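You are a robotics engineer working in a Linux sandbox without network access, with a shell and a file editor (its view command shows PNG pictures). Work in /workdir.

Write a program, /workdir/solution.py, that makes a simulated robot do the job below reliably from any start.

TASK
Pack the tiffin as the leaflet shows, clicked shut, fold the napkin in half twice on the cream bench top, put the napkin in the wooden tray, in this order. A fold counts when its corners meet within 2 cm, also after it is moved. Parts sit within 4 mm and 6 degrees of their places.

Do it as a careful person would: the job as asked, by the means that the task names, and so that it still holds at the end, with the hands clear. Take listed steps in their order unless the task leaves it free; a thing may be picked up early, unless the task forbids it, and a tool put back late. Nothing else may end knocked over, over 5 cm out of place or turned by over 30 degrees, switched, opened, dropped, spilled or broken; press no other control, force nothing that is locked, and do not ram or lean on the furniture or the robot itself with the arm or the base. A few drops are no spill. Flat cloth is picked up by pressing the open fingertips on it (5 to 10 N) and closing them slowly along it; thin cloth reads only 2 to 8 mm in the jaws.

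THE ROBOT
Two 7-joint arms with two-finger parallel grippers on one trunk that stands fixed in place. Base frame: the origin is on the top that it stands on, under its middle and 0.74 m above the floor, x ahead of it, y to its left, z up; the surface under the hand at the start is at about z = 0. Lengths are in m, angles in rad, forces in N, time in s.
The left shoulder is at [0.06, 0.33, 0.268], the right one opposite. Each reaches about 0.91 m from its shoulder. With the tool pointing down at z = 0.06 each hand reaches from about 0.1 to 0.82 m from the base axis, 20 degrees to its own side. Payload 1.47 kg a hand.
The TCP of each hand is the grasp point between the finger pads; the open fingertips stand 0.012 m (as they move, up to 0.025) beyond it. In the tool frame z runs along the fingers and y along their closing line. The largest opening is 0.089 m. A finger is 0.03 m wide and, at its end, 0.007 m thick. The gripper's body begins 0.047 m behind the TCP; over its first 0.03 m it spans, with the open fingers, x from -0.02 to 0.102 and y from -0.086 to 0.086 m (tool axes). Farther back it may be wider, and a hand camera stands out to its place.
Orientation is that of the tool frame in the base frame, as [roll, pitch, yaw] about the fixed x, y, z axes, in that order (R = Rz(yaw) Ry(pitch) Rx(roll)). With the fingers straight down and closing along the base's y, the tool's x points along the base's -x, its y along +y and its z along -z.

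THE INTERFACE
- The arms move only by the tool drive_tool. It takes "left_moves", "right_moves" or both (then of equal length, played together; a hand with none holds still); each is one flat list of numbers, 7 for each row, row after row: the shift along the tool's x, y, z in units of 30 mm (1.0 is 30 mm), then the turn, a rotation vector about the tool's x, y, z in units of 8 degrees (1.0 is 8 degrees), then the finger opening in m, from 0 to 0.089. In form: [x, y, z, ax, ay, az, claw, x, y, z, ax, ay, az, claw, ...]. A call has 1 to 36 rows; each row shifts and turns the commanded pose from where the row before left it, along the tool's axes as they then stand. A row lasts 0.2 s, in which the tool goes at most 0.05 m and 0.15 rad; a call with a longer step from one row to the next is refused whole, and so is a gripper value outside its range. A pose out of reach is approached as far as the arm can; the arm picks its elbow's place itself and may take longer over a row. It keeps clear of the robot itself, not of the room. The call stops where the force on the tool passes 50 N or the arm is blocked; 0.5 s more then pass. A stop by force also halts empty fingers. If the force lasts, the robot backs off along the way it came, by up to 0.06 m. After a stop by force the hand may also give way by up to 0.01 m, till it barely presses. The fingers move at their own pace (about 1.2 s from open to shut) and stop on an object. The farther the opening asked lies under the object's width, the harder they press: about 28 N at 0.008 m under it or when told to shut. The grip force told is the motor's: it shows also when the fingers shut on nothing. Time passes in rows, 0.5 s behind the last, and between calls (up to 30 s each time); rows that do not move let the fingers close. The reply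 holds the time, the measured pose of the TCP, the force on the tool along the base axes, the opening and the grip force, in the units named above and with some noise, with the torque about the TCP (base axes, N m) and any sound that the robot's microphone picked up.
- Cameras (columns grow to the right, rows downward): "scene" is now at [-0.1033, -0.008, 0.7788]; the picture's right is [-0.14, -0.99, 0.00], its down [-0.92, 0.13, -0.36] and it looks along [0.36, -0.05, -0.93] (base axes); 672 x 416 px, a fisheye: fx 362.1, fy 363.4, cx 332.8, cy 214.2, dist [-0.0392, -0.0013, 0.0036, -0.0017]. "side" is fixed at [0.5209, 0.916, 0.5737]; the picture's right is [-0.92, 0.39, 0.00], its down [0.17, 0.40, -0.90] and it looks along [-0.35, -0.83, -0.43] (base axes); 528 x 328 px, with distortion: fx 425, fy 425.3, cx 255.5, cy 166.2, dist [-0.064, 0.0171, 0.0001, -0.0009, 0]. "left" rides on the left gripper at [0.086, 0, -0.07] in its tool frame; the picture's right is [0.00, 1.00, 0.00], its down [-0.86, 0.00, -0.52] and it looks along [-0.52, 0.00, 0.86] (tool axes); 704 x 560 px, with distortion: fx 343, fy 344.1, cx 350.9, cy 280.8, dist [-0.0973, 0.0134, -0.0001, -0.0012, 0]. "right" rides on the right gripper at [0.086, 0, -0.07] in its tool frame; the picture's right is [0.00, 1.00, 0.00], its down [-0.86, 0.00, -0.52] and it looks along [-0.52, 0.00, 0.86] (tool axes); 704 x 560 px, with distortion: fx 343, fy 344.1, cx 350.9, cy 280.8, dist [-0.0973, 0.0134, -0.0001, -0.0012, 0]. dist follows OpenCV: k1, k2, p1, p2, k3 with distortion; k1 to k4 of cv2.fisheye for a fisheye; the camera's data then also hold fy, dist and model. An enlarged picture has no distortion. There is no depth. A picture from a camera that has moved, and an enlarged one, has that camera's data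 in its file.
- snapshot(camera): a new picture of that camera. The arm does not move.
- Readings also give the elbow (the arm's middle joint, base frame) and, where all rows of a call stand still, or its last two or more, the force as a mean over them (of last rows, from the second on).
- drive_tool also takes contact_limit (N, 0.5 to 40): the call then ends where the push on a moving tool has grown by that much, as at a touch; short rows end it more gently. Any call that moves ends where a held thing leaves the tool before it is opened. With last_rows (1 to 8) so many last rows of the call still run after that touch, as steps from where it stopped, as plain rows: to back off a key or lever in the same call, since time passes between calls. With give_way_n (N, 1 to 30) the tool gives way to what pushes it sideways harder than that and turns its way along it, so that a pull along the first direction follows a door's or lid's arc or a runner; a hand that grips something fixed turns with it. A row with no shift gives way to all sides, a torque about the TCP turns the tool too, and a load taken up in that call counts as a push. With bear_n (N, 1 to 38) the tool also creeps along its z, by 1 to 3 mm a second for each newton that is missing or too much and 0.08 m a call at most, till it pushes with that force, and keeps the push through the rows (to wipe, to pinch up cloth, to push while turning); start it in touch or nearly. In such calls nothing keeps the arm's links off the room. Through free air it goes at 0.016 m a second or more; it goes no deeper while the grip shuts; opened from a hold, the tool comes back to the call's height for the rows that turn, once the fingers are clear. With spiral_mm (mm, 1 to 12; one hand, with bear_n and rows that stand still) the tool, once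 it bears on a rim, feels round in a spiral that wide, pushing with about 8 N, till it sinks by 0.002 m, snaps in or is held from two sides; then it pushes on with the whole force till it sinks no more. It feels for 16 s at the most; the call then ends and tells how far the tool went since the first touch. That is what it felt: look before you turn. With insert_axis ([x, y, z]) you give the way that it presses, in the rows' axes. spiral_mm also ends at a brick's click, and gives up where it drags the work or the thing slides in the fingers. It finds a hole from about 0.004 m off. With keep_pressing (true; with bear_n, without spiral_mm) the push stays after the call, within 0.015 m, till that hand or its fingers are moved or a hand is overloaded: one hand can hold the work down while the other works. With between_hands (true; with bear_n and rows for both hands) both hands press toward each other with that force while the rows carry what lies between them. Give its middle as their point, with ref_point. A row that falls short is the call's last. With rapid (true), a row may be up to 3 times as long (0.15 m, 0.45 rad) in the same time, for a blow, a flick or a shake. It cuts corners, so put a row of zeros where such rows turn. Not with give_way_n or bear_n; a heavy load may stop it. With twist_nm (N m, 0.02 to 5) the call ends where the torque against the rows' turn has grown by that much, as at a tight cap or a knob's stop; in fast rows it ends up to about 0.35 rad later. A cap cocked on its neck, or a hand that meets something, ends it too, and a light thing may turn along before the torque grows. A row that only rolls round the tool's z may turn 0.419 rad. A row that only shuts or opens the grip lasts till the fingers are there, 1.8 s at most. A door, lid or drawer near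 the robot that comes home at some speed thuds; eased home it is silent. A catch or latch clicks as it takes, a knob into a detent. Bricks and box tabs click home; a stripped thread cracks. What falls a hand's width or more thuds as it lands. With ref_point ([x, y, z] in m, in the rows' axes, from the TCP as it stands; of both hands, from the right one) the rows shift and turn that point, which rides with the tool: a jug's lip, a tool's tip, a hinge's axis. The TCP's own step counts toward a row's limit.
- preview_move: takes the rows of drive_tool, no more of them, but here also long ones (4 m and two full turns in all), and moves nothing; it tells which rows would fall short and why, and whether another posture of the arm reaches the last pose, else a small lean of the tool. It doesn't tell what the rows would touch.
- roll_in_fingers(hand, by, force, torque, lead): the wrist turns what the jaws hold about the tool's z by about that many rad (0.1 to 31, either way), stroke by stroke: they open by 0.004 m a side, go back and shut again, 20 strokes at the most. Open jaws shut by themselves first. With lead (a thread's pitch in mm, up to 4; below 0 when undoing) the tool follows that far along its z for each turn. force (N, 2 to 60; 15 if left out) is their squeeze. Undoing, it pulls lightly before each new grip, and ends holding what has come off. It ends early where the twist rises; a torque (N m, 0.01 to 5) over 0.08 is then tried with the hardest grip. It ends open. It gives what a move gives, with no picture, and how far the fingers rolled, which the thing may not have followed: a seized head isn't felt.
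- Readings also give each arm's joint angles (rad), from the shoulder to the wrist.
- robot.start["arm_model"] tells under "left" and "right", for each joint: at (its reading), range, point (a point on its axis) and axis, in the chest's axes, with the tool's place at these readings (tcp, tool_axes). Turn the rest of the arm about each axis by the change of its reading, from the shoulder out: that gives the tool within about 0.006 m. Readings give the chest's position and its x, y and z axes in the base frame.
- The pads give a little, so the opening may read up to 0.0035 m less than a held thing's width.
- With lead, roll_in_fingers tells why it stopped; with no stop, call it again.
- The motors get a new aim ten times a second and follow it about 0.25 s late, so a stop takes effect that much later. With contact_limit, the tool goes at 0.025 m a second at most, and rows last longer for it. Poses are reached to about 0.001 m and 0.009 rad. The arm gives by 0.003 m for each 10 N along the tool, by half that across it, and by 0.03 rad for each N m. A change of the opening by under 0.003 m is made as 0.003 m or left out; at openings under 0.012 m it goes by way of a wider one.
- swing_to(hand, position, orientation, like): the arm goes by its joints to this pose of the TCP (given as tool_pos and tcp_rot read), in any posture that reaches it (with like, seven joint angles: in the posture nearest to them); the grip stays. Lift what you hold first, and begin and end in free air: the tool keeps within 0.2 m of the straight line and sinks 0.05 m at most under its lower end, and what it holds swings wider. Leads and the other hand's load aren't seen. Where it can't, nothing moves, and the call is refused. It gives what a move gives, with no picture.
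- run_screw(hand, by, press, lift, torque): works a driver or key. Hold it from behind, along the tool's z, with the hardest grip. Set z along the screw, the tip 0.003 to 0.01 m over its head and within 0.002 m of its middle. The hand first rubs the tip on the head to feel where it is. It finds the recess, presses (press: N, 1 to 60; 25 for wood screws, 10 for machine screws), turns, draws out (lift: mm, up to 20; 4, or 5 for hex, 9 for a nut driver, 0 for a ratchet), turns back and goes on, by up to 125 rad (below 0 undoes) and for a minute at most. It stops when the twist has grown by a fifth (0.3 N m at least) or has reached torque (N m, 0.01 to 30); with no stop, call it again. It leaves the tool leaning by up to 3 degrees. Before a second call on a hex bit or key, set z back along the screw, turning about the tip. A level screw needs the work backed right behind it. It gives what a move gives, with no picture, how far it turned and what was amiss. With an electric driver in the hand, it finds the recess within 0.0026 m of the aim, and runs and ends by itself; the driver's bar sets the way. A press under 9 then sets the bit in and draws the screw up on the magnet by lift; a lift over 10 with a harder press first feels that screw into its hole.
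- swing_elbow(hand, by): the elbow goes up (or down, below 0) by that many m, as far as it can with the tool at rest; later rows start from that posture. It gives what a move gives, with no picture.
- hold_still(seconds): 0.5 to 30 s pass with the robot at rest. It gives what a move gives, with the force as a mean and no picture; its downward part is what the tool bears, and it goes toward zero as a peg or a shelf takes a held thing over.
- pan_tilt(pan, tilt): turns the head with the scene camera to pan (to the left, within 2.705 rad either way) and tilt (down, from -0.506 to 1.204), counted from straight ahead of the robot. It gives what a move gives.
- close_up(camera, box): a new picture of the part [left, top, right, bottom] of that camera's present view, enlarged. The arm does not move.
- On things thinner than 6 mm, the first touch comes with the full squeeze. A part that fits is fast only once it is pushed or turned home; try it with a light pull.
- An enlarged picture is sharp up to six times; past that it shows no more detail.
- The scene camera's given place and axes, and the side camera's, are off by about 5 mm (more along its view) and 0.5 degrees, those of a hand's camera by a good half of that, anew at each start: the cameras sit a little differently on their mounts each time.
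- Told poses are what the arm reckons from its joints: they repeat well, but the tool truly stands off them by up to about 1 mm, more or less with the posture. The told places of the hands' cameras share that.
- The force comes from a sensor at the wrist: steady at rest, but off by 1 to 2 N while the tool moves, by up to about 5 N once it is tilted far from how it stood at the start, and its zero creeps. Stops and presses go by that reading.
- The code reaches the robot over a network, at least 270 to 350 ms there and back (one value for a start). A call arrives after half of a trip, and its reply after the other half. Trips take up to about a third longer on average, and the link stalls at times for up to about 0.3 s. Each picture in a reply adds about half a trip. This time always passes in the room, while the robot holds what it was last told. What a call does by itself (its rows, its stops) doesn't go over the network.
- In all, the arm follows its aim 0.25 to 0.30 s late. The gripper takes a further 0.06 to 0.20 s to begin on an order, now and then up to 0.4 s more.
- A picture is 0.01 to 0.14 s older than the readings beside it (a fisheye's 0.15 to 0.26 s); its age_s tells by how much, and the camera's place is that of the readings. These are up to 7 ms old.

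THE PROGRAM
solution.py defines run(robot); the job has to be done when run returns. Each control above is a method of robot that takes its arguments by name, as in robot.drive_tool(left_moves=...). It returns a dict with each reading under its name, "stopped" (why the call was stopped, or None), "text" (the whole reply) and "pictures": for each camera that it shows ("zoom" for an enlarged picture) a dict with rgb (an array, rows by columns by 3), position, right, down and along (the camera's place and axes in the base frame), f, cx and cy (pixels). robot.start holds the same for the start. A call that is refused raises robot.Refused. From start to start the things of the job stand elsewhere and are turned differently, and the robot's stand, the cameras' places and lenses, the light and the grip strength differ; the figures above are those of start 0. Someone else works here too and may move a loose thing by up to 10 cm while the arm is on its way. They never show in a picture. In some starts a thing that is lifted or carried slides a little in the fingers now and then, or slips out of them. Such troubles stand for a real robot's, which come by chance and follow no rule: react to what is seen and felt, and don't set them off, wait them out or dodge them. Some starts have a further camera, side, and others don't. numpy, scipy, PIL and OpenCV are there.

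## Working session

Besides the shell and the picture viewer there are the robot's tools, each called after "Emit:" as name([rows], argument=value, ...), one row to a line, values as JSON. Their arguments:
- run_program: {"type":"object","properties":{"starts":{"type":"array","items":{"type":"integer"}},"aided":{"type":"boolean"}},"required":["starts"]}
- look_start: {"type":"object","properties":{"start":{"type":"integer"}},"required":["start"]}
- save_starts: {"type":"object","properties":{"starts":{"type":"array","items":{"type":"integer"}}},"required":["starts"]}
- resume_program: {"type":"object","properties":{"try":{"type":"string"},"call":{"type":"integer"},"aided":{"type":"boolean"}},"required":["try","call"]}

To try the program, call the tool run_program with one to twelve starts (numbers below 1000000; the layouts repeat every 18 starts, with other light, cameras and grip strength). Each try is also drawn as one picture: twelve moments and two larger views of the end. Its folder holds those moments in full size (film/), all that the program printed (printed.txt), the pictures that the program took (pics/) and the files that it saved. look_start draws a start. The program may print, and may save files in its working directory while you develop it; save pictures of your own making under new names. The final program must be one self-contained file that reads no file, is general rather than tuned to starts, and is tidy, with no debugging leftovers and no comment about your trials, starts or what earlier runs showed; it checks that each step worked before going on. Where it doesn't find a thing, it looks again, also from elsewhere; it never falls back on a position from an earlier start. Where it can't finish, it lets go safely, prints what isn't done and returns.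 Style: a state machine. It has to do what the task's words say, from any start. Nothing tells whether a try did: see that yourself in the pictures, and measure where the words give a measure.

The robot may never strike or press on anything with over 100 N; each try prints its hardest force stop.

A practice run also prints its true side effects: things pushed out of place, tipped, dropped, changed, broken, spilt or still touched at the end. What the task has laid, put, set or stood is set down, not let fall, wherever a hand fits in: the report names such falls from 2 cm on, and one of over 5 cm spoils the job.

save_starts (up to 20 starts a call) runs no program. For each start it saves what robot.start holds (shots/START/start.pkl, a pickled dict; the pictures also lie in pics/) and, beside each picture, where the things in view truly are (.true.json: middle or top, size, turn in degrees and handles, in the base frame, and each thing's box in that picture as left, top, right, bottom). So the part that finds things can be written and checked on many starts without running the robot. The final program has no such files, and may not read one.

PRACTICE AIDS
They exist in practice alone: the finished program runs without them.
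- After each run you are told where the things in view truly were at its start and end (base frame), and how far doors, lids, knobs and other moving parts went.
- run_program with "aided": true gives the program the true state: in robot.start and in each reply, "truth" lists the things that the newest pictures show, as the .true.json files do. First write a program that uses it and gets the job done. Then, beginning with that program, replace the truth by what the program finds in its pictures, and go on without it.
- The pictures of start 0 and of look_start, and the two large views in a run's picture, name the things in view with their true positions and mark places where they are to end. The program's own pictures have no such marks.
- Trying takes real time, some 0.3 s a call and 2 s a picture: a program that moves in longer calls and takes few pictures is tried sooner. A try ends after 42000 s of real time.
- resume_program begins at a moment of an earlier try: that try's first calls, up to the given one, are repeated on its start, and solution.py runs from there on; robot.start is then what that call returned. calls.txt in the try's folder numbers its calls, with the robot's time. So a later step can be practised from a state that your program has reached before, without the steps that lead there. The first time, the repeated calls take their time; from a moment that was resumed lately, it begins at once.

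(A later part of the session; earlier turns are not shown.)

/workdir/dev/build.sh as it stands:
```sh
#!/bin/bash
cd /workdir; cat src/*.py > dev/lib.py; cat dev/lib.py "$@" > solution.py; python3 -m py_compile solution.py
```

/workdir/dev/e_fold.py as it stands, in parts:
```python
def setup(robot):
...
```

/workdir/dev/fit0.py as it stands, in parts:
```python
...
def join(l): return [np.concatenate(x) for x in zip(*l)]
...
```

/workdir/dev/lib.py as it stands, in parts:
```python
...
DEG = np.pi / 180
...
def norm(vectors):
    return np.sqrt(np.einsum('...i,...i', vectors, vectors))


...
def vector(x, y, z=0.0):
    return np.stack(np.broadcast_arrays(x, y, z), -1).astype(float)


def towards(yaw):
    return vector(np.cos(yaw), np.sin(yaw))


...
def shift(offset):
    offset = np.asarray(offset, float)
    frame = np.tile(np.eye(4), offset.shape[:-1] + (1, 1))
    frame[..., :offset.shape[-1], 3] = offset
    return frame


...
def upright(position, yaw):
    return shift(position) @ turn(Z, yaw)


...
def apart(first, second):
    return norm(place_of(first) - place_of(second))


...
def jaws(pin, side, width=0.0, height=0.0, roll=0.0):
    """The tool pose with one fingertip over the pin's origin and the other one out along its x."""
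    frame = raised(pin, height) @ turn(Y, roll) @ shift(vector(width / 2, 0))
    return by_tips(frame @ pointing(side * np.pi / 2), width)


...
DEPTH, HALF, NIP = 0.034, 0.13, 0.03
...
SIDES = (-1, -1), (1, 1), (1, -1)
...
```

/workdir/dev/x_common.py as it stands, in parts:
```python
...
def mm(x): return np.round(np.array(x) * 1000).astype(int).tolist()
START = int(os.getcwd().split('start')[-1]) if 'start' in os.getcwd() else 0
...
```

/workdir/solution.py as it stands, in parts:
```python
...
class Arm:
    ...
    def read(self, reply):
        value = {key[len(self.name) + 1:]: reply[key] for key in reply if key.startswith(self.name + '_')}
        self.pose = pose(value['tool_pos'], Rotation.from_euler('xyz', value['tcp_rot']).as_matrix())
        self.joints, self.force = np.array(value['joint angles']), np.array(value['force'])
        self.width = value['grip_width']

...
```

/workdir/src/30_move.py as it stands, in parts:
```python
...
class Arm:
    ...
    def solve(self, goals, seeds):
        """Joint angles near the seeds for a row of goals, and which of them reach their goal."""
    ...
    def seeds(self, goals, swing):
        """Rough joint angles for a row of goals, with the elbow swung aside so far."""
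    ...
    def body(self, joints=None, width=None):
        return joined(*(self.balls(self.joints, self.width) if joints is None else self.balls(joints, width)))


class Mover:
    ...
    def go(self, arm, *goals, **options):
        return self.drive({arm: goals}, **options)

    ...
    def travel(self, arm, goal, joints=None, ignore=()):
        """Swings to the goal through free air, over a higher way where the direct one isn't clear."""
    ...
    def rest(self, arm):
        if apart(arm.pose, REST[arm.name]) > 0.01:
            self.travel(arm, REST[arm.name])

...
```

```bash
cd /workdir && cat src/20_see.py src/35_eyes.py
```

```text
# ------------------------------------------------------------------ seeing

class View:
    """A picture, its camera, and the parts of the robot that may be in the way."""

    def __init__(self, picture, carrier, mount, cover, load):
        self.picture, self.rgb = picture, np.asarray(picture['rgb'], np.uint8)
        axes = np.array([picture[key] for key in ('right', 'down', 'along')]).T
        self.carrier, self.told = carrier, inverse(carrier) @ pose(picture['position'], axes)
        self.remount(mount)
        self.cover, self.load = cover[norm(cover[:, :3] - self.eye) > cover[:, 3] + 0.012], load
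        self.tones = cv2.GaussianBlur(np.log(self.rgb.astype(np.float32) + 20), (0, 0), 0.9)
        self.grain = 0.003 + 3 * np.median(norm(self.tones[1:, :] - self.tones[:-1, :]))
        self.edges = edge_field(self.tones, self.grain)

    def remount(self, mount):
        """Shifts and turns the camera on its carrier."""
        self.camera = self.carrier @ nudged(self.told, mount)
        self.eye = place_of(self.camera)

    def project(self, points):
        lens, local = self.picture, (points - self.eye) @ self.camera[:3, :3]
        x, y, depth = local[..., 0], local[..., 1], np.maximum(local[..., 2], 1e-3)
        if lens.get('model') == 'fisheye':
            away = np.hypot(x, y) + 1e-12
            angle = np.arctan2(away, depth)
            gain = angle * np.polyval([*lens['dist'][::-1], 1], angle ** 2) / away
            x, y = x * gain, y * gain
        else:
            k1, k2, p1, p2, k3 = lens.get('dist', np.zeros(5))
            x, y = np.clip(x / depth, -9, 9), np.clip(y / depth, -9, 9)
            square = x * x + y * y
            gain = np.polyval([k3, k2, k1, 1], np.minimum(square, 3))
            x, y = (x * gain + 2 * p1 * x * y + p2 * (square + 2 * x * x),
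                    y * gain + 2 * p2 * x * y + p1 * (square + 2 * y * y))
        return np.stack([lens['cx'] + lens['f'] * x, lens['cy'] + lens.get('fy', lens['f']) * y], -1)

    def scale(self, point):
        """Pixels for a metre at this point."""
        return self.picture['f'] / max((point - self.eye) @ self.camera[:3, 2], 0.03)

    def inside(self, pixels):
        return ((pixels > 3) & (pixels < np.array(self.rgb.shape[1::-1]) - 4)).all(-1)

    def sees(self, points, held=False):
        balls = self.cover if held else np.vstack([self.cover, self.load])
        rays, centres = points - self.eye, balls[:, :3] - self.eye
        lengths = norm(rays)[:, None]
        along = rays @ centres.T / lengths
        nearest = np.clip(along, 0, lengths)
        aside = norm(centres) ** 2 - 2 * nearest * along + nearest ** 2
        return (aside > (balls[:, 3] + 0.002) ** 2).all(1) & self.inside(self.project(points))

    def colours(self, points):
        return sample(self.rgb, self.project(points)).astype(float)

    def flattened(self, grid):
        """The picture redrawn on a grid of points, and where it really shows them."""
        coarse = grid[::4, ::4]
        seen = self.sees(coarse.reshape(-1, 3)).reshape(coarse.shape[:2]).astype(np.uint8)
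        seen = cv2.resize(cv2.erode(seen, None), grid.shape[1::-1], interpolation=cv2.INTER_NEAREST)
        return self.colours(grid).astype(np.float32), seen > 0


def nudged(frame, change):
    return shift(place_of(frame) + change[:3]) @ spin(change[3:]) @ turn_of(frame)


def sample(image, pixels):
    flat = np.asarray(pixels, np.float32).reshape(-1, 2)
    padded = np.resize(flat, (len(flat) // 1024 + 1, 1024, 2))
    values = cv2.remap(image, padded, None, cv2.INTER_LINEAR, borderMode=cv2.BORDER_REPLICATE)
    return values.reshape(-1, *image.shape[2:])[:len(flat)].reshape(*pixels.shape[:-1], *image.shape[2:])


def edge_field(tones, grain):
    """Cosine and sine of twice each pixel's edge direction, fading where the edge is within the grain."""
    dx, dy = (cv2.Sobel(tones, cv2.CV_32F, *order) / 8 for order in ((1, 0), (0, 1)))
    xx, yy, xy = (dx * dx).sum(2), (dy * dy).sum(2), (dx * dy).sum(2)
    return np.dstack([xx - yy, 2 * xy]) / (xx + yy + np.float32(grain) ** 2)[..., None]


def level_grid(low, high, height, pitch):
    x, y = np.meshgrid(np.arange(low[0], high[0], pitch), np.arange(low[1], high[1], pitch))
    return np.dstack([x, y, np.full_like(x, height)])


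def peaks(scores, count, spacing):
    """Row and column of the highest local maxima."""
    scores = scores.astype(np.float32)
    rows, columns = np.nonzero(scores == cv2.dilate(scores, np.ones((2 * spacing + 1,) * 2, np.uint8)))
    return [(rows[i], columns[i]) for i in np.argsort(-scores[rows, columns])[:count]]


def find_circles(view, low, high, height, radii, count):
    """Likely middles of level, concentric circles."""
    pitch = 0.00125
    grid = level_grid(low, high, height, pitch)
    image, seen = view.flattened(grid)
    field = edge_field(cv2.GaussianBlur(np.log(image + 20), (0, 0), 1.0), view.grain) * seen[..., None]
    reach = int(max(radii) / pitch) + 3
    y, x = np.mgrid[-reach:reach + 1, -reach:reach + 1] * pitch
    band = sum(np.exp(-0.5 * ((np.hypot(x, y) - radius) / pitch) ** 2) for radius in radii)
    twice = 2 * np.arctan2(y, x)
    scores = sum(cv2.filter2D(field[..., i], -1, band * wave(twice) / band.sum(), borderType=cv2.BORDER_CONSTANT)
                 for i, wave in enumerate((np.cos, np.sin)))
    return [grid[peak] for peak in peaks(scores, count, 6)]


def find_pattern(values, grid, pattern, reach, yaws, count=1):
    """Poses on the grid at which the values look most like pattern(x, y), with their scores."""
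    pitch = grid[0, 1, 0] - grid[0, 0, 0]
    y, x = np.mgrid[-int(reach / pitch):int(reach / pitch) + 1, -int(reach / pitch):int(reach / pitch) + 1] * pitch
    scores = []
    for yaw in yaws:
        kernel = pattern(x * np.cos(yaw) + y * np.sin(yaw), y * np.cos(yaw) - x * np.sin(yaw)).astype(np.float32)
        kernel /= np.where(kernel > 0, kernel[kernel > 0].sum(), 1e-9 - kernel[kernel < 0].sum())
        scores.append(cv2.filter2D(values.astype(np.float32), -1, kernel, borderType=cv2.BORDER_CONSTANT))
    best, which = np.max(scores, 0), np.argmax(scores, 0)
    return [(best[peak], upright(grid[peak], yaws[which[peak]])) for peak in peaks(best, count, 5)]


# Outlines are rows of a point, the line's direction there and a weight. A shape
# is a function that gives the outline as seen from an eye, in the thing's own frame.

def lines(points, directions, weights=1.0):
    points = np.asarray(points, float)
    return np.c_[points, unit(np.broadcast_to(directions, points.shape)), np.broadcast_to(weights, len(points))]


def circle(radius, centre, weight=1.0):
    count = int(np.clip(radius / 0.0007, 10, 64))
    outward = towards(np.arange(count) * 2 * np.pi / count)
    return lines(centre + radius * outward, np.cross(Z, outward), weight)


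def polygon(corners, count, weight=1.0):
    corners, shares = np.array(corners, float), (np.arange(count)[:, None] + 0.5) / count
    return np.vstack([lines(a + shares * (b - a), b - a, weight) for a, b in zip(corners, np.roll(corners, -1, 0))])


def rectangle(centre, half_x, half_y, count, weight=1.0):
    return polygon(centre + np.array([[1, 1, 0], [-1, 1, 0], [-1, -1, 0], [1, -1, 0]]) * [half_x, half_y, 0],
                   count, weight)


def rod(eye, path, radius):
    along = unit(np.gradient(path, axis=0))
    aside = unit(np.cross(along, eye - path))
    return np.vstack([lines(path + side * radius * aside, along) for side in (1, -1)])


def block(eye, centre, half):
    """The outer contour of a box."""
    faces, found = eye - centre, []
    for a, one, two in product(range(3), (1, -1), (1, -1)):
        b, c = (a + 1) % 3, (a + 2) % 3
        count = max(3, int(half[a] / 0.003))
        points = np.zeros((count, 3))
        points[:, a], points[:, b], points[:, c] = (np.arange(count) + 0.5) / count * 2 - 1, one, two
        if (one * faces[b] > half[b]) != (two * faces[c] > half[c]):
            found.append(lines(centre + points * half, np.eye(3)[a]))
    return np.vstack(found)


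def can(eye, radius, foot, height, near_top=1.0):
    """An upright cylinder: its top edge, the near half of its bottom edge, and its flanks."""
    top, bottom = circle(radius, foot + height * Z), circle(radius, foot, 0.6)
    near = ((top[:, :2] - foot[:2]) * (eye[:2] - top[:, :2])).sum(1) > 0
    top[near, 6] = near_top
    away = norm(eye[:2] - foot[:2])
    spread = np.arccos(min(1.0, radius / (away + 1e-9)))
    heights = np.arange(0.004, height - 0.002, 0.005)[:, None] * Z
    flanks = [lines(foot + radius * towards(heading(eye - foot) + side * spread) + heights, Z,
                    np.clip(away / radius - 1.3, 0, 1)) for side in (1, -1)]
    return np.vstack([top, bottom[near], *flanks])


def unscreened(eye, outline, radius, foot, height):
    """The outline without what an upright cylinder hides."""
    start, ray = outline[:, :3] - foot, eye - outline[:, :3]
    limit = (height - start[:, 2]) / np.where(ray[:, 2] > 1e-6, ray[:, 2], 1e-6)
    share = np.clip(-(start[:, :2] * ray[:, :2]).sum(1) / (norm(ray[:, :2]) ** 2 + 1e-12), 0, np.maximum(limit, 0))
    return outline[(limit < 0) | (norm(start[:, :2] + share[:, None] * ray[:, :2]) > radius)]


@dataclass
class Sighting:
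    """A shape at a pose; spread tells how far each of its shifts and turns may be off."""
    shape: object
    pose: np.ndarray
    spread: tuple = (0.005, 0.005, 0.0005, 0.002, 0.002, 0.05)
    held: bool = False

    def outline(self, view):
        """Points in the base frame, the picture's directions across the lines there, and weights."""
        own = self.shape(apply(inverse(self.pose), view.eye))
        points, along = apply(self.pose, own[:, :3]), own[:, 3:6] @ self.pose[:3, :3].T
        keep = view.sees(points, self.held) & (own[:, 6] > 0)
        points, along = points[keep], along[keep]
        across = unit(view.project(points + 1e-4 * along) - view.project(points))[:, ::-1] * [1, -1]
        return points, across, own[keep, 6], own[:, 6].sum()

    def scores(self, views, shifts, slack=0.0):
        """How well the outline lies on edges of the pictures, up to 1, for each shift."""
        total, count = np.zeros(len(shifts)), 1e-9
        for view in views:
            points, across, weights, whole = self.outline(view)
            if len(points):
                blur = slack * view.scale(points.mean(0))
                edges = cv2.GaussianBlur(view.edges, (0, 0), blur) if blur > 0.5 else view.edges
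                twice = np.c_[across[:, 0] ** 2 - across[:, 1] ** 2, 2 * across[:, 0] * across[:, 1]]
                total += (sample(edges, view.project(points + shifts[:, None])) * twice).sum(2) @ weights
                count += weights.sum()
        return total / max(count, 0.3 * whole)

    def score(self, views):
        return self.scores(views, np.zeros((1, 3)))[0]

    def scan(self, views, reach, step=0.0012):
        """Shifts the sighting level, to where its outline fits best."""
        shifts = level_grid((-reach, -reach), (reach + 1e-6, reach + 1e-6), 0, step).reshape(-1, 3)
        scores = self.scores(views, shifts, step / 2)
        self.pose = shift(shifts[scores.argmax()]) @ self.pose
        return scores.max()


def edges_near(view, pixels, across, reach):
    """For each pixel, how far across its line the likeliest edge lies, and how distinct that is."""
    step = max(0.5, reach / 10)
    offsets = np.arange(-reach - 2 * step, reach + 2.01 * step, step)
    profile = np.mean([sample(view.tones, (pixels + aside * across[:, ::-1] * [1, -1])[:, None]
                              + offsets[:, None] * across[:, None]) for aside in (-2, 0, 2)], axis=0)
    slope = norm(profile[:, 2:] - profile[:, :-2]) / (2 * step)
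    before, at, after = slope[:, :-2], slope[:, 1:-1], slope[:, 2:]
    merit = np.minimum(at, 6 * view.grain) * np.exp(-(offsets[2:-2] / reach) ** 2) * (at >= before) * (at > after)
    best = np.arange(len(pixels)), merit.argmax(1)
    fine = 0.5 * (before[best] - after[best]) / (before[best] - 2 * at[best] + after[best] - 1e-9)
    return (offsets[2:-2][best[1]] + step * np.clip(fine, -1, 1),
            np.clip(at[best] / view.grain - 0.4, 0, 1) * (merit[best] > 0))


def fit(views, sightings, reach=0.003, mount=None):
    """Moves the sightings onto the edges of the pictures. Given a mount, that is fitted too and returned."""
    spreads = np.concatenate([sighting.spread for sighting in sightings] + [[0.003] * 3 + [0.005] * 3])
    moved = np.zeros(len(spreads))
    for share in (1, 1, 0.6, 0.6, 0.35, 0.35, 0.2, 0.2, 0.2):
        normal, right = np.diag(spreads ** -2.0), -moved / spreads ** 2
        for view, (i, sighting) in product(views, enumerate(sightings)):
            points, across, weights, _ = sighting.outline(view)
            if len(points) < 4:
                continue
            pixels, scale = view.project(points), view.scale(points.mean(0))
            window = max(2.0, share * reach * scale)
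            misses, clarity = edges_near(view, pixels, across, window)
            weights = weights * clarity / (1 + (2.5 * misses / window) ** 2) / (0.5 + 0.0005 * scale) ** 2
            pull = np.array([((view.project(points + 1e-5 * axis) - pixels) * across).sum(1) / 1e-5
                             for axis in (X, Y, Z)]).T
            jacobian = np.zeros((len(points), len(spreads)))
            jacobian[:, 6 * i:6 * i + 6] = np.c_[pull, np.cross(points - sighting.pose[:3, 3], pull)]
            if mount is not None:
                axes = view.carrier[:3, :3]
                jacobian[:, -6:] = -np.c_[pull @ axes, np.cross(points - view.eye, pull) @ axes]
            normal += jacobian.T * weights @ jacobian
            right += jacobian.T @ (weights * misses)
        step = np.linalg.solve(normal, right)
        moved += step
        for sighting, change in zip(sightings, step.reshape(-1, 6)):
            sighting.pose = nudged(sighting.pose, change)
        if mount is not None:
            mount = mount + step[-6:]
            for view in views:
                view.remount(mount)
    return mount


LEAFLET_HALF, LEAFLET_TOP, LEAFLET_LEAN = 0.21, 0.266, 36 * DEG
TRAY_HALF, TRAY_WALL, TRAY_TOP, TRAY_FLOOR = 0.113, 0.008, 0.022, 0.005
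BOARD_HALF, BOARD_TOP = np.array([0.17, 0.125]), 0.009

def bench_colour(view):
    """The colour of the brighter, nearly colourless half of the picture."""
    colours = view.rgb[::4, ::4].reshape(-1, 3).astype(float)
    colours = colours[colours.min(1) > 0.6 * colours.max(1)]
    return np.median(colours[colours.sum(1) >= np.median(colours.sum(1))], axis=0)


class Eyes:
    """Takes pictures, and knows how each camera sits on its mount and tints what it sees."""

    def __init__(self, mover):
        self.mover = mover
        self.mounts = {name: np.zeros(6) for name in ('left', 'right', 'scene')}
        self.whites = {}
        self.plain = {name: self.view(name, mover.robot.start['pictures'][name]) for name in ('left', 'right')}

    def carrier(self, camera):
        return {'left': self.mover.left.pose, 'right': self.mover.right.pose, 'scene': np.eye(4)}[camera]

    def view(self, camera, picture):
        arms = self.mover.left, self.mover.right
        cover = [MAST[:3]] + [arm.body()[:-len(arm.load) or None] for arm in arms]
        load = np.vstack([moved_balls(arm.pose, arm.load) for arm in arms])
        view = View(picture, self.carrier(camera), self.mounts[camera], np.vstack(cover), load)
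        view.white = self.whites.setdefault(camera, bench_colour(view))
        return view

    def look(self, camera):
        self.plain[camera] = self.view(camera, self.mover.call('snapshot', camera=camera)['pictures'][camera])
        return self.plain[camera]

    def close_up(self, camera, point, radius):
        """An enlarged picture of the ball around this point."""
        plain = self.plain[camera]
        point = apply(plain.carrier @ inverse(self.carrier(camera)), point)
        size = np.array(plain.rgb.shape[1::-1])
        half = np.clip(radius * plain.scale(point), 45, size.min() / 2 - 1)
        middle = np.clip(plain.project(point), half, size - half)
        box = [int(value) for value in (*(middle - half), *(middle + half))]
        return self.view(camera, self.mover.call('close_up', camera=camera, box=box)['pictures']['zoom'])

    def look_at(self, arm, point, radius, distance=0.3, lean=10 * DEG, yaw=None):
        """Brings the hand's camera over the point and takes an enlarged picture."""
        yaw = yaw_of(arm.pose) if yaw is None else yaw
        farther, aside = choices((0, 0.06), np.arange(-180, 180, 20) * DEG)
        goals = viewing(point, yaw + aside, distance + farther, lean)
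        gaps, postures = self.mover.plan(arm, [goals], arm.opening)
        best = best_of(gaps, np.minimum(gaps, 0.02) - 0.01 * abs(aside) - 0.2 * farther, 'the camera cannot get there')
        self.mover.travel(arm, goals[best], postures[best])
        return self.close_up(arm.name, point, radius)
```

```bash
cd /workdir && cat src/45_gingham.py src/60_napkin.py dev/x_common.py dev/e_fold.py dev/sv.py dev/tools.py
```

```text
# ------------------------------------------------------- seeing the napkin

SIDE = 0.30
PERIOD, STRIPE = 0.0311, 0.0105
FIRST_STRIPE = {'red': 0.0, 'white': 0.0202}
HEMS = list(product(FIRST_STRIPE, repeat=2))


def redness(colours, white):
    """0 on the bench, on wood and on the napkin's white, 1 on its stripes, whatever the shade."""
    red, green, blue = np.moveaxis(np.log(colours / white + 0.08), -1, 0)
    return np.clip((red - green - np.maximum(green - blue, 0) - 0.06) / 0.1, 0, 1)


def on_stripe(distance, hem):
    return abs((distance - FIRST_STRIPE[hem] + PERIOD / 2) % PERIOD - PERIOD / 2) < STRIPE / 2


def corner_pattern(x, y, hems, size=0.062, margin=0.034, outside=0.25):
    """The napkin's corner, lying in the quarter of positive x and y: stripes 1, white and bench below 0."""
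    near = (x < size) & (y < size) & (x > -margin) & (y > -margin)
    cloth = np.where(on_stripe(x, hems[0]) | on_stripe(y, hems[1]), 1.0, -1.0)
    return near * np.where((x > 0) & (y > 0), cloth, -outside)


@dataclass
class Corner:
    """A corner of the napkin: its hems run along the pose's x and y; hems tells the colour of each."""
    pose: np.ndarray
    hems: tuple
    score: float


class Gingham:
    """The napkin's stripes as seen from above."""

    def __init__(self, view, centre, reach, height=0.002):
        self.grid = level_grid(centre - reach, centre + reach, height, 0.0015)
        image, self.seen = view.flattened(self.grid)
        self.values = (redness(image, view.white) * self.seen).astype(np.float32)

    def at(self, points, image=None):
        image = self.values if image is None else image
        return sample(image, (points[..., :2] - self.grid[0, 0, :2]) / 0.0015)

    def mask(self):
        stripes = cv2.morphologyEx((self.values > 0.5).astype(np.uint8), cv2.MORPH_OPEN, np.ones((2, 2)))
        filled = cv2.morphologyEx(stripes, cv2.MORPH_CLOSE, cv2.getStructuringElement(cv2.MORPH_ELLIPSE, (21, 21)))
        _, labels, stats, _ = cv2.connectedComponentsWithStats(filled)
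        return labels == 1 + stats[1:, cv2.CC_STAT_AREA].argmax() if len(stats) > 1 else filled > 0

    def cloth(self):
        """The points that the napkin covers."""
        return self.grid[self.mask()]

    def rim(self, depth):
        """Points all round the napkin, so far inside its outline."""
        inner = cv2.distanceTransform(self.mask().astype(np.uint8), cv2.DIST_L2, 5) * 0.0015 > depth
        pixels = np.vstack(cv2.findContours(inner.astype(np.uint8), cv2.RETR_EXTERNAL, cv2.CHAIN_APPROX_NONE)[0])
        return self.grid[pixels[::6, 0, 1], pixels[::6, 0, 0]] * [1, 1, 0]

    def settle(self, frame, hems, reach=0.003, swing=4 * DEG, **pattern):
        """The corner that fits best near this pose. Its score is 1 for a flat corner on a bare top."""
        own = level_grid((-0.034, -0.034), (0.062, 0.062), 0, 0.0013).reshape(-1, 3)
        weights = corner_pattern(own[:, 0], own[:, 1], hems, **pattern)
        own, weights = own[weights != 0], weights[weights != 0]
        shifts = level_grid((-reach, -reach), (reach * 1.01, reach * 1.01), 0, reach / 3).reshape(-1, 1, 3)
        best = None
        for yaw in np.linspace(-swing, swing, 7):
            turned = frame @ turn(Z, yaw)
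            values = self.at(apply(turned, own) + shifts)
            beyond = (own[:, :2] < -0.003).any(1)
            scores = (values[:, weights == 1].mean(1) - values[:, weights == -1].mean(1)
                      - 2 * values[:, beyond].sum(1) / max(beyond.sum(), 1))
            if best is None or scores.max() > best.score:
                best = Corner(shift(shifts[scores.argmax(), 0]) @ turned, hems, scores.max())
        return best

    def search(self, kinds, yaws):
        found = [self.settle(frame, hems) for hems in kinds
                 for _, frame in find_pattern(self.values, self.grid, lambda x, y: corner_pattern(x, y, hems), 0.088,
                                              yaws, count=5)]
        return sorted(found, key=lambda corner: -corner.score)

    def corner_near(self, frame, kinds, reach):
        found = self.search(kinds, yaw_of(frame) + np.arange(-24, 25, 6) * DEG)
        return next((corner for corner in found if apart(corner.pose, frame) < 1.4 * reach), Corner(frame, kinds[0], 0))

    def corners(self):
        """The corners that lie flat and free, the clearest first."""
        kept = []
        for corner in self.search(HEMS, np.arange(0, 360, 6) * DEG):
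            if all(apart(corner.pose, other.pose) > 0.05 for other in kept):
                kept.append(corner)
        return kept

# ------------------------------------------------------ folding the napkin

def jaws(pin, side, width=0.0, height=0.0, roll=0.0):
    """The tool pose with one fingertip over the pin's origin and the other one out along its x."""
    frame = raised(pin, height) @ turn(Y, roll) @ shift(vector(width / 2, 0))
    return by_tips(frame @ pointing(side * np.pi / 2), width)


def eased(arm, pin):
    """The pin leaning so that the wrist comes to a handier distance from the shoulder; level on the bench."""
    point = place_of(pin)
    outward = (point - arm.shoulder) * [1, 1, 0]
    lean = np.clip(3 * (norm(outward) - 0.45), 0, 0.5) * np.clip(point[..., 2] / 0.1, 0, 1)
    return shift(point) @ turn(np.cross(unit(outward), Z), lean) @ turn_of(pin)


# The sheet's frame lies in the middle of the hem that is held, with x across the cloth.
CORNERS = upright((0, -SIDE / 2), 0), upright((0, SIDE / 2), -np.pi / 2)
DEPTH, HALF, NIP = 0.034, 0.13, 0.03
HANG = (-0.04, 0.29)
LAY = [(-0.035, 0.255), (0.07, 0.205), (0.15, 0.165), (0.15, 0.125), (0.12, 0.1)]
SIDES = (-1, -1), (1, 1), (1, -1)
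END_DEPTH, END_INSET, END_NIP = 0.034, 0.05, 0.042


def corner_pin(aside, across=DEPTH, height=0.0):
    return upright(vector(across, aside, height), np.pi)


def pin_at(corner, index):
    """Where to pinch a corner that is to become the sheet's first or second."""
    return raised(corner.pose, -corner.pose[2, 3]) @ inverse(CORNERS[index]) @ corner_pin((2 * index - 1) * HALF)


def end_pin(end):
    return upright(vector(END_INSET, end * (SIDE / 2 - END_DEPTH)), end * np.pi / 2)


class Folder:
    """Spreads the napkin, folds it and carries it."""

    def __init__(self, mover, eyes):
        self.mover, self.eyes, self.room = mover, eyes, mover.room
        self.sites = {}

    def pinch(self, arm, pin, side, width, force=7, roll=0.0):
        """Gathers the cloth from above the pin and tells how thick it reads."""
        self.mover.grip(arm, width)
        self.mover.go(arm, jaws(pin, side, width, 0.03, roll), jaws(pin, side, width, 0.006, roll), step=0.015)
        widths = [width] * 4 + list(np.linspace(width, 0.012, int(width / 0.0055))[1:]) + [0.0, 0.0]
        self.mover.rows({arm: [(jaws(pin, side, each, 0.006, roll), each) for each in widths]}, bear_n=force)
        self.mover.rows({arm: [(jaws(pin, side, 0, 0.006, roll), 0.0)] * 3})
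        return arm.width

    def smooth_out(self, holds, force=4):
        """Opens the fingers on the cloth, so that one holds it and the other strokes its hem flat."""
        self.mover.drive({arm: [jaws(*hold, 0, 0.005)] for arm, hold in holds.items()}, step=0.01)
        widths = [0, 0, 0, 0.012, 0.018, 0.024, 0.03, 0.036, 0.042, 0.042]
        self.mover.rows({arm: [(jaws(*hold, width, 0.005), width) for width in widths]
                         for arm, hold in holds.items()}, bear_n=force)
        self.mover.drive({arm: [jaws(*hold, arm.opening, 0.08)] for arm, hold in holds.items()}, step=0.02)

    def sharpen(self, camera, frame, kinds=HEMS, reach=0.03):
        """The flat corner near this pose, from an enlarged picture."""
        middle = apply(frame, (0.015, 0.015, 0))
        gingham = Gingham(self.eyes.close_up(camera, middle, 0.07 + reach), middle, 0.08 + reach)
        return gingham.corner_near(frame, kinds, reach)

    def inspect(self):
        """Looks down on the napkin. Gives its picture and its flat corners."""
        self.mover.rest(self.mover.left)
        gingham = Gingham(self.eyes.look_at(self.mover.right, self.middle, 0.27, 0.38), self.middle, 0.27)
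        self.middle = gingham.cloth().mean(0) * [1, 1, 0]
        corners = [self.sharpen('right', corner.pose) for corner in gingham.corners()[:4] if corner.score > 0.55]
        return gingham, [corner for corner in corners if corner.score > 0.62]

    def drag(self, gingham):
        """Drags the napkin by its middle to where it lies freer."""
        mover, cloth = self.mover, gingham.cloth()
        offsets = vector(*choices(*[np.arange(-0.16, 0.11, 0.02)] * 2))
        points = cloth[::len(cloth) // 300 + 1] + offsets[:, None]
        merits = (np.minimum(self.room.free_top(points, ['tray', 'stands']).min(1), 0.06)
                  + np.minimum(self.room.free_top(points, ['tray']).min(1), 0.04)
                  - 0.15 * (self.room.free_top(points) < 0).mean(1) - 0.05 * norm(offsets))
        which, yaws = choices(np.argsort(-merits)[:40], np.arange(6) * np.pi / 3)
        away = 0.05 * unit((self.middle - self.room.tubes['carrier'][0][:3]) * [1, 1, 0])
        way = [by_tips(shift(self.middle + step) @ pointing(yaws), 0.06)
               for step in (0.1 * Z, 0.008 * Z, 0.02 * Z, away + 0.02 * Z, offsets[which] + 0.02 * Z)]
        arm, best, posture = mover.choose(way, 0.06, merits[which] + 0.01 * np.cos(2 * (yaws - heading(offsets[which]))),
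                                          'the napkin is out of reach', ['tray'])
        mover.grip(arm, 0.06)
        mover.travel(arm, way[0][best], posture)
        mover.go(arm, way[1][best], step=0.015)
        mover.rows({arm: [(arm.aim, width) for width in (0.06, 0.06, 0.05, 0.04, 0.03, 0.02, 0, 0)]}, bear_n=7)
        mover.go(arm, *(goals[best] for goals in way[2:]), step=0.015)
        mover.grip(arm, 0.05)
        mover.lift(arm, 0.1)
        self.middle = self.middle + offsets[which[best]]
        self.note('drag', arm.name, offsets[which[best]])

    def over_site(self, site, sides, points, half=HALF):
        """For both arms, the way along points (across the sheet, height) of the site."""
        return [[jaws(eased(arm, site @ corner_pin(end * half, *point)), side) for point in points]
                for arm, end, side in zip(self.mover.arms, (-1, 1), sides)]

    def over_pins(self, pins, sides, heights):
        return [[jaws(eased(arm, raised(pin, height)), side, NIP) for height in heights]
                for arm, pin, side in zip(self.mover.arms, pins, sides)]

    def best_site(self, sides):
        """Where the once folded sheet has most room, with the hands' cameras on these sides."""
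        outline = np.vstack([rectangle(0.075 * X, half, SIDE / 2, 7)[:, :3] for half in (0.08, 0.025)])
        x, y, yaw = choices(np.arange(0.14, 0.48, 0.015), self.room.tray[1, 3] + np.arange(0.1, 0.6, 0.015),
                            np.arange(-160, -30, 10) * DEG)
        sites = upright(vector(x, y), yaw)
        sites = sites[self.room.free_top(apply(sites, 0.075 * X)) > 0.07]
        room = self.room.free_top(apply(sites, outline)).min(1)
        sites, room = sites[np.argsort(-room)[:400]], np.sort(room)[::-1][:400]
        gaps = self.mover.plan_both(self.over_site(sites, sides, [HANG, *LAY[2:4], (DEPTH, 0)]), NIP)[0]
        merits = np.where(gaps > 0, np.minimum(gaps, 0.02) + np.minimum(room, 0.04), -1)
        return sites[merits.argmax()], merits.max()

    def plan_hang(self, pins, merits):
        """The best of these pairs of pins to hang the napkin from, with the site and the postures for it."""
        plans = []
        for sides in SIDES:
            site, merit = self.sites.get(sides) or self.sites.setdefault(sides, self.best_site(sides))
            halves = np.minimum(apart(*pins) / 2, HALF)
            ways = zip(self.over_pins(pins, sides, (0.1, 0, 0.15)), self.over_site(site, sides, [HANG], halves),
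                       self.over_site(site, sides, [HANG, LAY[2], (DEPTH, 0)]))
            gaps, postures = self.mover.plan_both([sum(way, []) for way in ways], NIP)
            plans += [(merit + merits[i] + min(gaps[i], 0.012), i, site, sides, postures[i])
                      for i in np.flatnonzero(gaps > 0.001) if merit > 0]
        return max(plans, key=lambda plan: plan[0])[1:] if plans else None

    def hold_corners(self, corners):
        """Takes two neighbouring flat corners, if there are such within reach."""
        pairs = [(a, b) for a, b in product(corners, repeat=2)
                 if a.hems[0] == b.hems[1] and a.hems[1] != b.hems[0] and apart(a.pose, b.pose) < SIDE + 0.015]
        if not pairs:
            return None
        pins = np.array([[pin_at(corner, i) for i, corner in enumerate(pair)] for pair in pairs]).swapaxes(0, 1)
        plan = self.plan_hang(pins, [0.1 * (a.score + b.score) for a, b in pairs])
        if plan is None:
            return None
        best, site, sides, postures = plan
        for i in (1, 0):
            arm, corner = self.mover.arms[i], pairs[best][i]
            self.mover.grip(arm, NIP)
            self.mover.travel(arm, self.over_pins(pins[:, best], sides, [0.1])[i][0], postures[i])
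            corner = self.sharpen(arm.name, corner.pose, [corner.hems], 0.02)
            pins[i, best] = pin_at(corner, i)
            self.note('corner', arm.name, round(corner.score, 2), self.pinch(arm, pins[i, best], sides[i], NIP))
        return pins[:, best], site, sides

    def hold_edges(self, gingham, corners):
        """Takes two points far apart at the napkin's edge, as near to corners as can be."""
        points = gingham.rim(0.016)
        points = points[self.room.free_top(points) > 0.02]
        near = np.min([0.1 + 0 * points[:, 0]] + [norm(points - place_of(corner.pose)) for corner in corners], axis=0)
        first, second = choices(*[np.arange(len(points))] * 2)
        across = points[second] - points[first]
        merits = np.minimum(norm(across), 0.25) - 0.7 * (near[first] + near[second])
        keep = np.flatnonzero((norm(across) > 0.15) & (norm(across) < 0.34) & (abs(wrap(heading(across) + 0.5)) < 2))
        keep = keep[np.argsort(-merits[keep])[:300]]
        if not len(keep):
            return None
        pins = np.array([upright(points[some[keep]], heading(across[keep]) + np.pi / 2) @ shift(-0.02 * X)
                         for some in (first, second)])
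        plan = self.plan_hang(pins, merits[keep])
        if plan is None:
            return None
        best, site, sides, postures = plan
        for i in (1, 0):
            arm = self.mover.arms[i]
            self.mover.grip(arm, 0.04)
            self.mover.travel(arm, self.over_pins(pins[:, best], sides, [0.1])[i][0], postures[i])
            self.note('edge', arm.name, np.round(place_of(pins[i, best]), 3), self.pinch(arm, pins[i, best], sides[i], 0.04))
        return pins[:, best], site, sides

    def both(self, ways, **options):
        return self.mover.drive(dict(zip(self.mover.arms, ways)), **options)

    def hang(self, pins, site, sides):
        """Lifts the napkin over the site and draws it taut. Tells half the distance between the hands."""
        half = min(apart(*pins) / 2, HALF - 0.01)
        ways = zip(self.over_pins(pins, sides, [0.15]), self.over_site(site, sides, [HANG], half))
        self.both([lift + way for lift, way in ways], step=0.03)
        taut = self.both(self.over_site(site, sides, [HANG], HALF + 0.01), step=0.001, contact_limit=2.5)
        half = norm(np.subtract(*(apply(arm.pose, finger_length(0) * Z) for arm in self.mover.arms))) / 2
        self.note('hang', taut, round(half, 4))
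        return min(half - 0.002, HALF)

    def lay_out(self, site, sides, half):
        """Trails the hanging napkin's lower part flat onto the site and lets the rest down behind it."""
        self.both(self.over_site(site, sides, [HANG, *LAY[:4], (0.17, 0.03)], half), step=0.015)
        self.mover.rows({arm: [(arm.aim, 0.04)] * 3 for arm in self.mover.arms})
        self.both(self.over_site(site, sides, [(0.15, 0.125)], half))
        self.middle = apply(site, 0.075 * X)

    def first_fold(self, site, sides, half):
        """Lays half of the hanging napkin on the bench and brings the rest back over it."""
        mover = self.mover
        self.both(self.over_site(site, sides, [HANG, *LAY], half), step=0.015)
        self.note('laid')
        under = [self.sharpen(arm.name, site @ place, reach=0.04) for arm, place in zip(mover.arms, CORNERS)]
        self.note('under', [(k.hems, round(k.score, 2), np.round(place_of(k.pose), 3), round(yaw_of(inverse(site @ p) @ k.pose) / DEG)) for k, p in zip(under, CORNERS)])
        a, b = (place_of(corner.pose) * [1, 1, 0] for corner in under)
        self.sheet = upright((a + b) / 2, heading(b - a) - np.pi / 2)
        self.both(self.over_site(self.sheet, sides, [(0.07, 0.065), (0.045, 0.03), (DEPTH, 0.012)], half), step=0.015)
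        self.smooth_out({arm: (self.sheet @ corner_pin(end * half), side)
                         for arm, end, side in zip(mover.arms, (-1, 1), sides)})

    def second_fold(self):
        """Pinches both layers at one end and lays them on the other end."""
        mover = self.mover
        ends, sides = choices((1, -1), (1, -1))
        pins, landings = self.sheet @ end_pin(ends), self.sheet @ end_pin(-ends)
        way = [jaws(pins, sides, END_NIP, 0.1), jaws(pins, sides, END_NIP), jaws(landings, -sides, 0, 0.1),
               jaws(landings, -sides, END_NIP)]
        arm, best, posture = mover.choose(way, END_NIP, 0, 'there is no room for the second fold')
        pin, landing, side = pins[best], landings[best], sides[best]
        mover.travel(arm, way[0][best], posture)
        self.note('end', arm.name, ends[best], side, self.pinch(arm, pin, side, END_NIP, 8))
        radius, angles = apart(pin, landing) / 2, np.linspace(0, np.pi, 11)[1:]
        arc = pin @ shift(vector(radius * (np.cos(angles) - 1), 0, 0.008 + 0.85 * radius * np.sin(angles)))
        mover.go(arm, *jaws(arc, side), step=0.015)
        self.note('over')
        self.smooth_out({arm: (landing, -side)})
        self.stack = landing, ends[best]

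import os
np.set_printoptions(precision=3, suppress=True, linewidth=200)
class Spy:
    def __init__(self, m, robot):
        self.t = {t['name']: t for t in robot.start.get('truth', [])}; self.m = m; call = m.call
        def spy(control, **kw):
            r = call(control, **kw)
            for t in r.get('truth', []): self.t[t['name']] = t
            if 'time_s' in r: self.time = r['time_s']
            self.text = r['text']
            return r
        m.call = spy
    def corners(self, cam='scene'):
        self.m.call('snapshot', camera=cam); return np.array(self.t['napkin']['own_corners'])
def spread(c): return norm(c[:, None] - c).max()
def mm(x): return np.round(np.array(x) * 1000).astype(int).tolist()
START = int(os.getcwd().split('start')[-1]) if 'start' in os.getcwd() else 0
def room_from_truth(room, t, packed=True):
    k = t['tiffin carrier']; C = upright([*k['centre'][:2], 0], k['yaw']*DEG) @ shift([-0.011, 0.022, 0])
    f = lambda x, y: tuple(apply(C, [x, y, 0])[:2])
    room.tubes['carrier'] = [(*f(0, 0), -1, 0.06, 0.185), (*f(0, -0.0785), -1, 0.023, 0.045), (*f(0.0744, 0), -1, 0.015, 0.125)]
    k = t['napkin tray']; room.tray = upright([*k['top'][:2], 0], k['yaw']*DEG)
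    k = t.get('yellow chopping board', {'centre': [0.3, 0.525], 'yaw': -90}); room.board = upright([*k['centre'][:2], 0], (k['yaw']+90)*DEG)
    k = t['leaflet']; room.leaflet = upright([*k['centre'][:2], 0], (k['yaw']+90)*DEG) @ shift([-0.0965, 0, 0])
    room.right = t['cream bench top']['top'][1] - 0.6; room.front = t['cream bench top']['top'][0] + 0.38
    return C
def why(m, arm, goals, width, ignore=(), partner=NOBODY):
    goals = in_pieces([goals], 0.1, 0.6)[0]; out = []
    for swing in (0, 1, -1):
        joints = arm.seeds(goals[0][None], swing)
        for n, g in enumerate(goals):
            joints, ok = arm.solve(g[None], joints)
            if not ok[0]: out.append(f'ik@{n}/{len(goals)} {np.round(joints[0], 1)}'); break
            column, upper, fore, hand = arm.balls(joints[0], width); links = np.vstack([upper, fore])
            terms = dict(hand=m.room.gap(hand, ignore), links=m.room.gap(links) - 0.01, self=ball_gap(hand, np.vstack([column, upper, MAST])) - 0.012, mast=ball_gap(links, MAST) - 0.015, fore=ball_gap(fore, column) + 0.01, partner=ball_gap(np.vstack([links, hand]), partner) - 0.03)
            k = min(terms, key=terms.get)
            if terms[k] < 0: out.append(f'{k}{mm(terms[k])}@{n}/{len(goals)}'); break
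        else: return 'ok'
    return ','.join(out)
def setup(robot):
    m = Mover(robot); s = Spy(m, robot); e = Eyes(m); f = Folder(m, e)
    room_from_truth(m.room, s.t)
    def note(*a):
        c = s.corners() if a[0] in ('hang', 'laid', 'over', 'done', 'done2') else None
        print(round(s.time), *a, '' if c is None else mm(c), *(['F', m.left.force, m.right.force, 'j3', m.left.joints[2], m.right.joints[2]] if a[0] == 'hang' else []))
        return c
    f.note = note
    return m, s, e, f
def run(robot):
    m, s, e, f = setup(robot)
    f.middle = np.array(s.t['napkin']['centre']) * [1, 1, 0]
    for n in range(6):
        g, cs = f.inspect(); K = np.array(s.t['napkin']['own_corners'])
        print([(k.hems[0][0] + k.hems[1][0], round(float(k.score), 2), int(norm(K - place_of(k.pose)).argmin()), mm(norm(K - place_of(k.pose)).min())) for k in cs], s.t['napkin']['lies_open'])
        if n == 0: f.drag(g); continue
        exact = f.hold_corners(cs); hold = exact or f.hold_edges(g, cs)
        if not hold: f.drag(g); continue
        pins, site, sides = hold; print('site', mm(site[:2, 3]), round(yaw_of(site) / DEG), sides)
        half = f.hang(*hold)
        if exact and n: break
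        f.lay_out(site, sides, half)
    else: return
    f.first_fold(site, sides, half)
    c = f.note('done'); print('gaps', mm(apply(inverse(f.sheet), c)))
    m.rest(m.left); e.look_at(m.right, apply(f.sheet, 0.075 * X), 0.19)
    f.second_fold()
    c = f.note('done2'); print('gaps', mm(apply(inverse(f.sheet), c)), mm(spread(c)))
    m.rest(m.left); e.look_at(m.right, apply(f.stack[0], -0.04 * X), 0.14)
import sys,time; sys.path.insert(0,'/workdir/dev')
from tools import grid,glob,pickle,start,truth as truth0
from lib import *
np.set_printoptions(precision=4,suppress=True,linewidth=170)
def survey(path):
    data,t=pickle.load(open(path,'rb'))
    vs=[]
    for n,p,c,cov in data:
        v=View(p,c,np.zeros(6),cov,np.zeros((0,4))); v.name=n; vs.append(v)
    return vs,t
def show(view,sights,scale=1,crop=None):
    im=cv2.resize(view.rgb,None,fx=scale,fy=scale,interpolation=cv2.INTER_CUBIC)
    for s in sights:
        P=s.outline(view)[0]
        for u,v in view.project(P): cv2.circle(im,(int(((u+.5)*scale-.5)*16),int(((v+.5)*scale-.5)*16)),9,(0,255,0),-1,cv2.LINE_AA,4)
    return im
SETS=sorted(glob.glob('/workdir/runs/*/survey.pkl'))
import pickle, json, glob, cv2, numpy as np, sys, os
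sys.path.insert(0,'/workdir/dev')
from base1 import project
def load(path):
    c=json.load(open(path[:-4]+'.json'))
    for k in ('position','right','down','along','dist'):
        if k in c: c[k]=np.array(c[k],float)
    c['rgb']=cv2.imread(path)[:,:,::-1].copy()
    return c
def start(s): return pickle.load(open(f'/workdir/shots/{s}/start.pkl','rb'))
def truth(s):
    th={}
    for f in glob.glob(f'/workdir/shots/{s}/pics/*.true.json'):
        for t in json.load(open(f))['things']: th[t['name']]=t
    return th
def top(c, x0,x1,y0,y1,z=0,res=0.001):
    X,Y=np.meshgrid(np.arange(x1,x0,-res),np.arange(y1,y0,-res),indexing='ij')
    uv=project(c,np.stack([X,Y,X*0+z],-1)).astype(np.float32)
    return cv2.remap(c['rgb'],uv[...,0],uv[...,1],cv2.INTER_LINEAR)
def grid(ims,cols,out='/workdir/v/a.png'):
    H=max(i.shape[0] for i in ims); W=max(i.shape[1] for i in ims)
    ims=[cv2.copyMakeBorder(i,0,H-i.shape[0],0,W-i.shape[1],0) for i in ims]
    while len(ims)%cols: ims.append(np.zeros_like(ims[0]))
    cv2.imwrite(out,np.vstack([np.hstack(ims[r:r+cols]) for r in range(0,len(ims),cols)])[:,:,::-1])
```

```bash
cd /workdir && ls runs | tail -12 && ls runs/019_start5 && cat runs/019_start5/printed.txt | head -40 && cat runs/019_start0/printed.txt | head; nproc; free -g
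```

```text
016_start12
016_start17
016_start2
016_start24
016_start5
017_start1
018_start0
018_start1
018_start5
019_start0
019_start1
019_start5
calls.txt
film
film.png
pics
printed.txt
solution.py
[('ww', 0.87, 2, 8), ('rw', 0.71, 3, 2)] 0.42
38 drag right [-0.16 -0.08  0.  ] 
[('rw', 0.79, 3, 6), ('ww', 0.67, 2, 4)] 0.35
60 corner right 0.78 0.002 
75 corner left 0.7 0.002 
site [290, 86] -100 (1, -1)
89 hang True 0.1271 [[451, 106, 25], [167, 137, 7], [154, 152, 287], [439, 115, 285]] F [ 1.8 -0.4  0.3] [-1.7 -0.3 -0.6] j3 -0.024 0.093
95 laid [[448, 53, 1], [168, 114, 1], [128, -7, 100], [408, -46, 91]]
95 under [(('white', 'white'), np.float64(0.58), array([0.166, 0.108, 0.002]), -5), (('red', 'red'), np.float64(0.85), array([0.451, 0.052, 0.002]), 0)] 
107 done [[455, 63, 1], [160, 106, 1], [161, 78, 2], [446, 52, 3]]
gaps [[-12, 147, 1], [3, -151, 1], [31, -145, 2], [1, 140, 3]]
130 end left 1 -1 0.0041 
137 over [[201, 107, 18], [152, 101, 1], [155, 77, 2], [200, 93, 24]]
143 done2 [[160, 113, 6], [147, 99, 1], [152, 75, 2], [146, 104, 13]]
gaps [[-3, -152, 6], [13, -163, 1], [35, -153, 2], [8, -164, 13]] 39
[('ww', 0.88, 2, 8), ('ww', 0.75, 3, 11)] 0.4
36 drag right [-0.08 -0.08  0.  ] 
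[('ww', 0.88, 2, 4), ('rw', 0.64, 2, 108)] 0.35
Traceback (most recent call last):
  File "solution.py", line 1227, in run
    if not hold: f.drag(g); continue
2
               total        used        free      shared  buff/cache   available
Mem:               3           0           3           0           0           3
Swap:              0           0           0
```

View /workdir/start0/pics/000_scene.png

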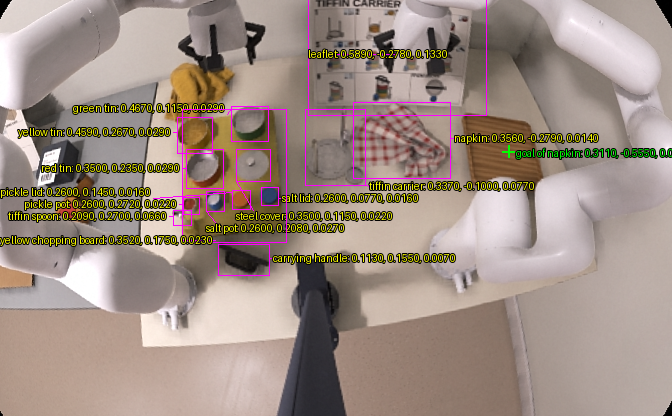

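```bash
cd /workdir && cat > dev/e_gap.py <<'EOF'
def run(robot):
    m, s, e, f = setup(robot)
    rng = np.random.default_rng(START)
    L, R = m.arms
    for n in range(16):
        try:
            p = vector(rng.uniform(.25, .42), rng.uniform(-.3, -.1), 0.22); a = rng.uniform(60, 160) * DEG
            sides = SIDES[n % 3]
            pinR = upright(p, a + np.pi * 1.5); far = upright(p + 0.33 * towards(a), a + np.pi * 1.5); near = upright(p + 0.07 * towards(a), a + np.pi * 1.5)
            m.rest(L); m.travel(R, jaws(pinR, sides[1], NIP)); m.travel(L, jaws(far, sides[0], NIP))
            try: m.go(L, jaws(near, sides[0], NIP), step=0.008); why = 'none'
            except Setback as x: why = str(x)[18:60] + ' | ' + ' '.join(l for l in s.text.splitlines() if 'near' in l)[:(200 if n < 1 else 0)]
            A, B = L.body(), R.body()
            D = norm(A[:, None, :3] - B[:, :3]) - A[:, None, 3] - B[:, 3]; i, j = np.unravel_index(D.argmin(), D.shape)
            print(sides, round(a / DEG), 'apart', mm(apart(L.pose, R.pose)), 'gap', mm(D.min()), i, j, why)
            L.aim = L.pose; m.go(L, jaws(far, sides[0], NIP))
        except Setback as x: print('x', x)
    m.rest(L)
    goal = jaws(upright((0.3, -0.3, 0.22), 0), 1, NIP)
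    j = R.solve(goal[None], R.seeds(goal[None], 1))[0][0]; m.travel(R, goal, j); print('swing', j, R.joints)
    for d in ((0.1, 0, 0), (0, 0.1, -0.1), (-0.1, -0.1, 0.1), (0.1, 0, 0), (-0.1, 0, 0)):
        g = shift(d) @ R.aim; j = R.solve(g[None], R.joints[None])[0][0]; m.go(R, g, step=0.015); print(j, R.joints)
EOF
dev/build.sh dev/x_common.py dev/e_gap.py
```

```text
(no output)
```

Emit:
run_program(starts=[5], aided=true)

```text
start 5: the program crashed; ended at 0 s after 0 calls; force stops 0; side effects: none; picture: runs/020_start5/film.png
truly, at the start (base frame, m): tiffin carrier middle [0.271, 0.188, 0.077], turned -104.0 degrees; yellow tin middle [0.459, 0.515, 0.029], turned -94.0 degrees; green tin middle [0.451, 0.395, 0.029], turned -94.0 degrees; red tin middle [0.343, 0.523, 0.029], turned -94.0 degrees; pickle pot middle [0.255, 0.566, 0.022], turned -94.0 degrees; steel cover middle [0.334, 0.403, 0.022], turned -94.0 degrees; tiffin spoon middle [0.204, 0.568, 0.066], turned -94.0 degrees; salt pot middle [0.251, 0.502, 0.027], turned -94.0 degrees; pickle lid middle [0.246, 0.44, 0.016], turned 86.0 degrees; carrying handle middle [0.153, 0.507, 0.014], turned 143.0 degrees; salt lid middle [0.242, 0.372, 0.016], turned 86.0 degrees; napkin middle [0.356, 0.021, 0.014], its own corners [[0.338, -0.031, 0.001], [0.256, 0.022, 0.03], [0.314, 0.165, 0.01], [0.506, -0.016, 0.003]], 42% lying open; cream bench top top [0.332, 0.125, 0.0], turned 90.0 degrees; napkin tray top [0.326, -0.224, 0.005], turned -88.0 degrees; leaflet middle [0.615, 0.078, 0.133], turned -91.0 degrees; red tape gun middle [0.241, 0.939, 0.029], turned 10.0 degrees
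truly, at the end (base frame, m): tiffin carrier middle [0.271, 0.188, 0.077], turned -104.0 degrees; yellow tin middle [0.459, 0.515, 0.029], turned -94.0 degrees; green tin middle [0.451, 0.395, 0.029], turned -94.0 degrees; red tin middle [0.343, 0.523, 0.029], turned -94.0 degrees; pickle pot middle [0.255, 0.566, 0.022], turned -94.0 degrees; steel cover middle [0.334, 0.403, 0.022], turned -94.0 degrees; tiffin spoon middle [0.204, 0.568, 0.066], turned -94.0 degrees; salt pot middle [0.251, 0.502, 0.027], turned -94.0 degrees; pickle lid middle [0.246, 0.44, 0.016], turned 86.0 degrees; carrying handle middle [0.153, 0.507, 0.014], turned 143.0 degrees; salt lid middle [0.242, 0.372, 0.016], turned 86.0 degrees; napkin middle [0.356, 0.021, 0.014], its own corners [[0.338, -0.031, 0.001], [0.256, 0.022, 0.03], [0.314, 0.165, 0.01], [0.506, -0.016, 0.003]], 42% lying open; cream bench top top [0.332, 0.125, 0.0], turned 90.0 degrees; napkin tray top [0.326, -0.224, 0.005], turned -88.0 degrees; leaflet middle [0.615, 0.078, 0.133], turned -91.0 degrees; red tape gun middle [0.241, 0.939, 0.029], turned 10.0 degrees
Traceback (most recent call last):
  File "solution.py", line 1211, in run
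    m, s, e, f = setup(robot)
                 ^^^^^
NameError: name 'setup' is not defined
```

```bash
cd /workdir && python3 - <<'EOF'
t=open('dev/e_fold.py').read()
i=t.index('def run(robot)')
open('dev/x_common.py','a').write(t[:i]); open('dev/e_fold.py','w').write(t[i:])
EOF
dev/build.sh dev/x_common.py dev/e_gap.py && grep -c "def setup" solution.py; python3 -m pyflakes solution.py 2>&1 | head
```

```text
1
python3.13: No module named pyflakes
```

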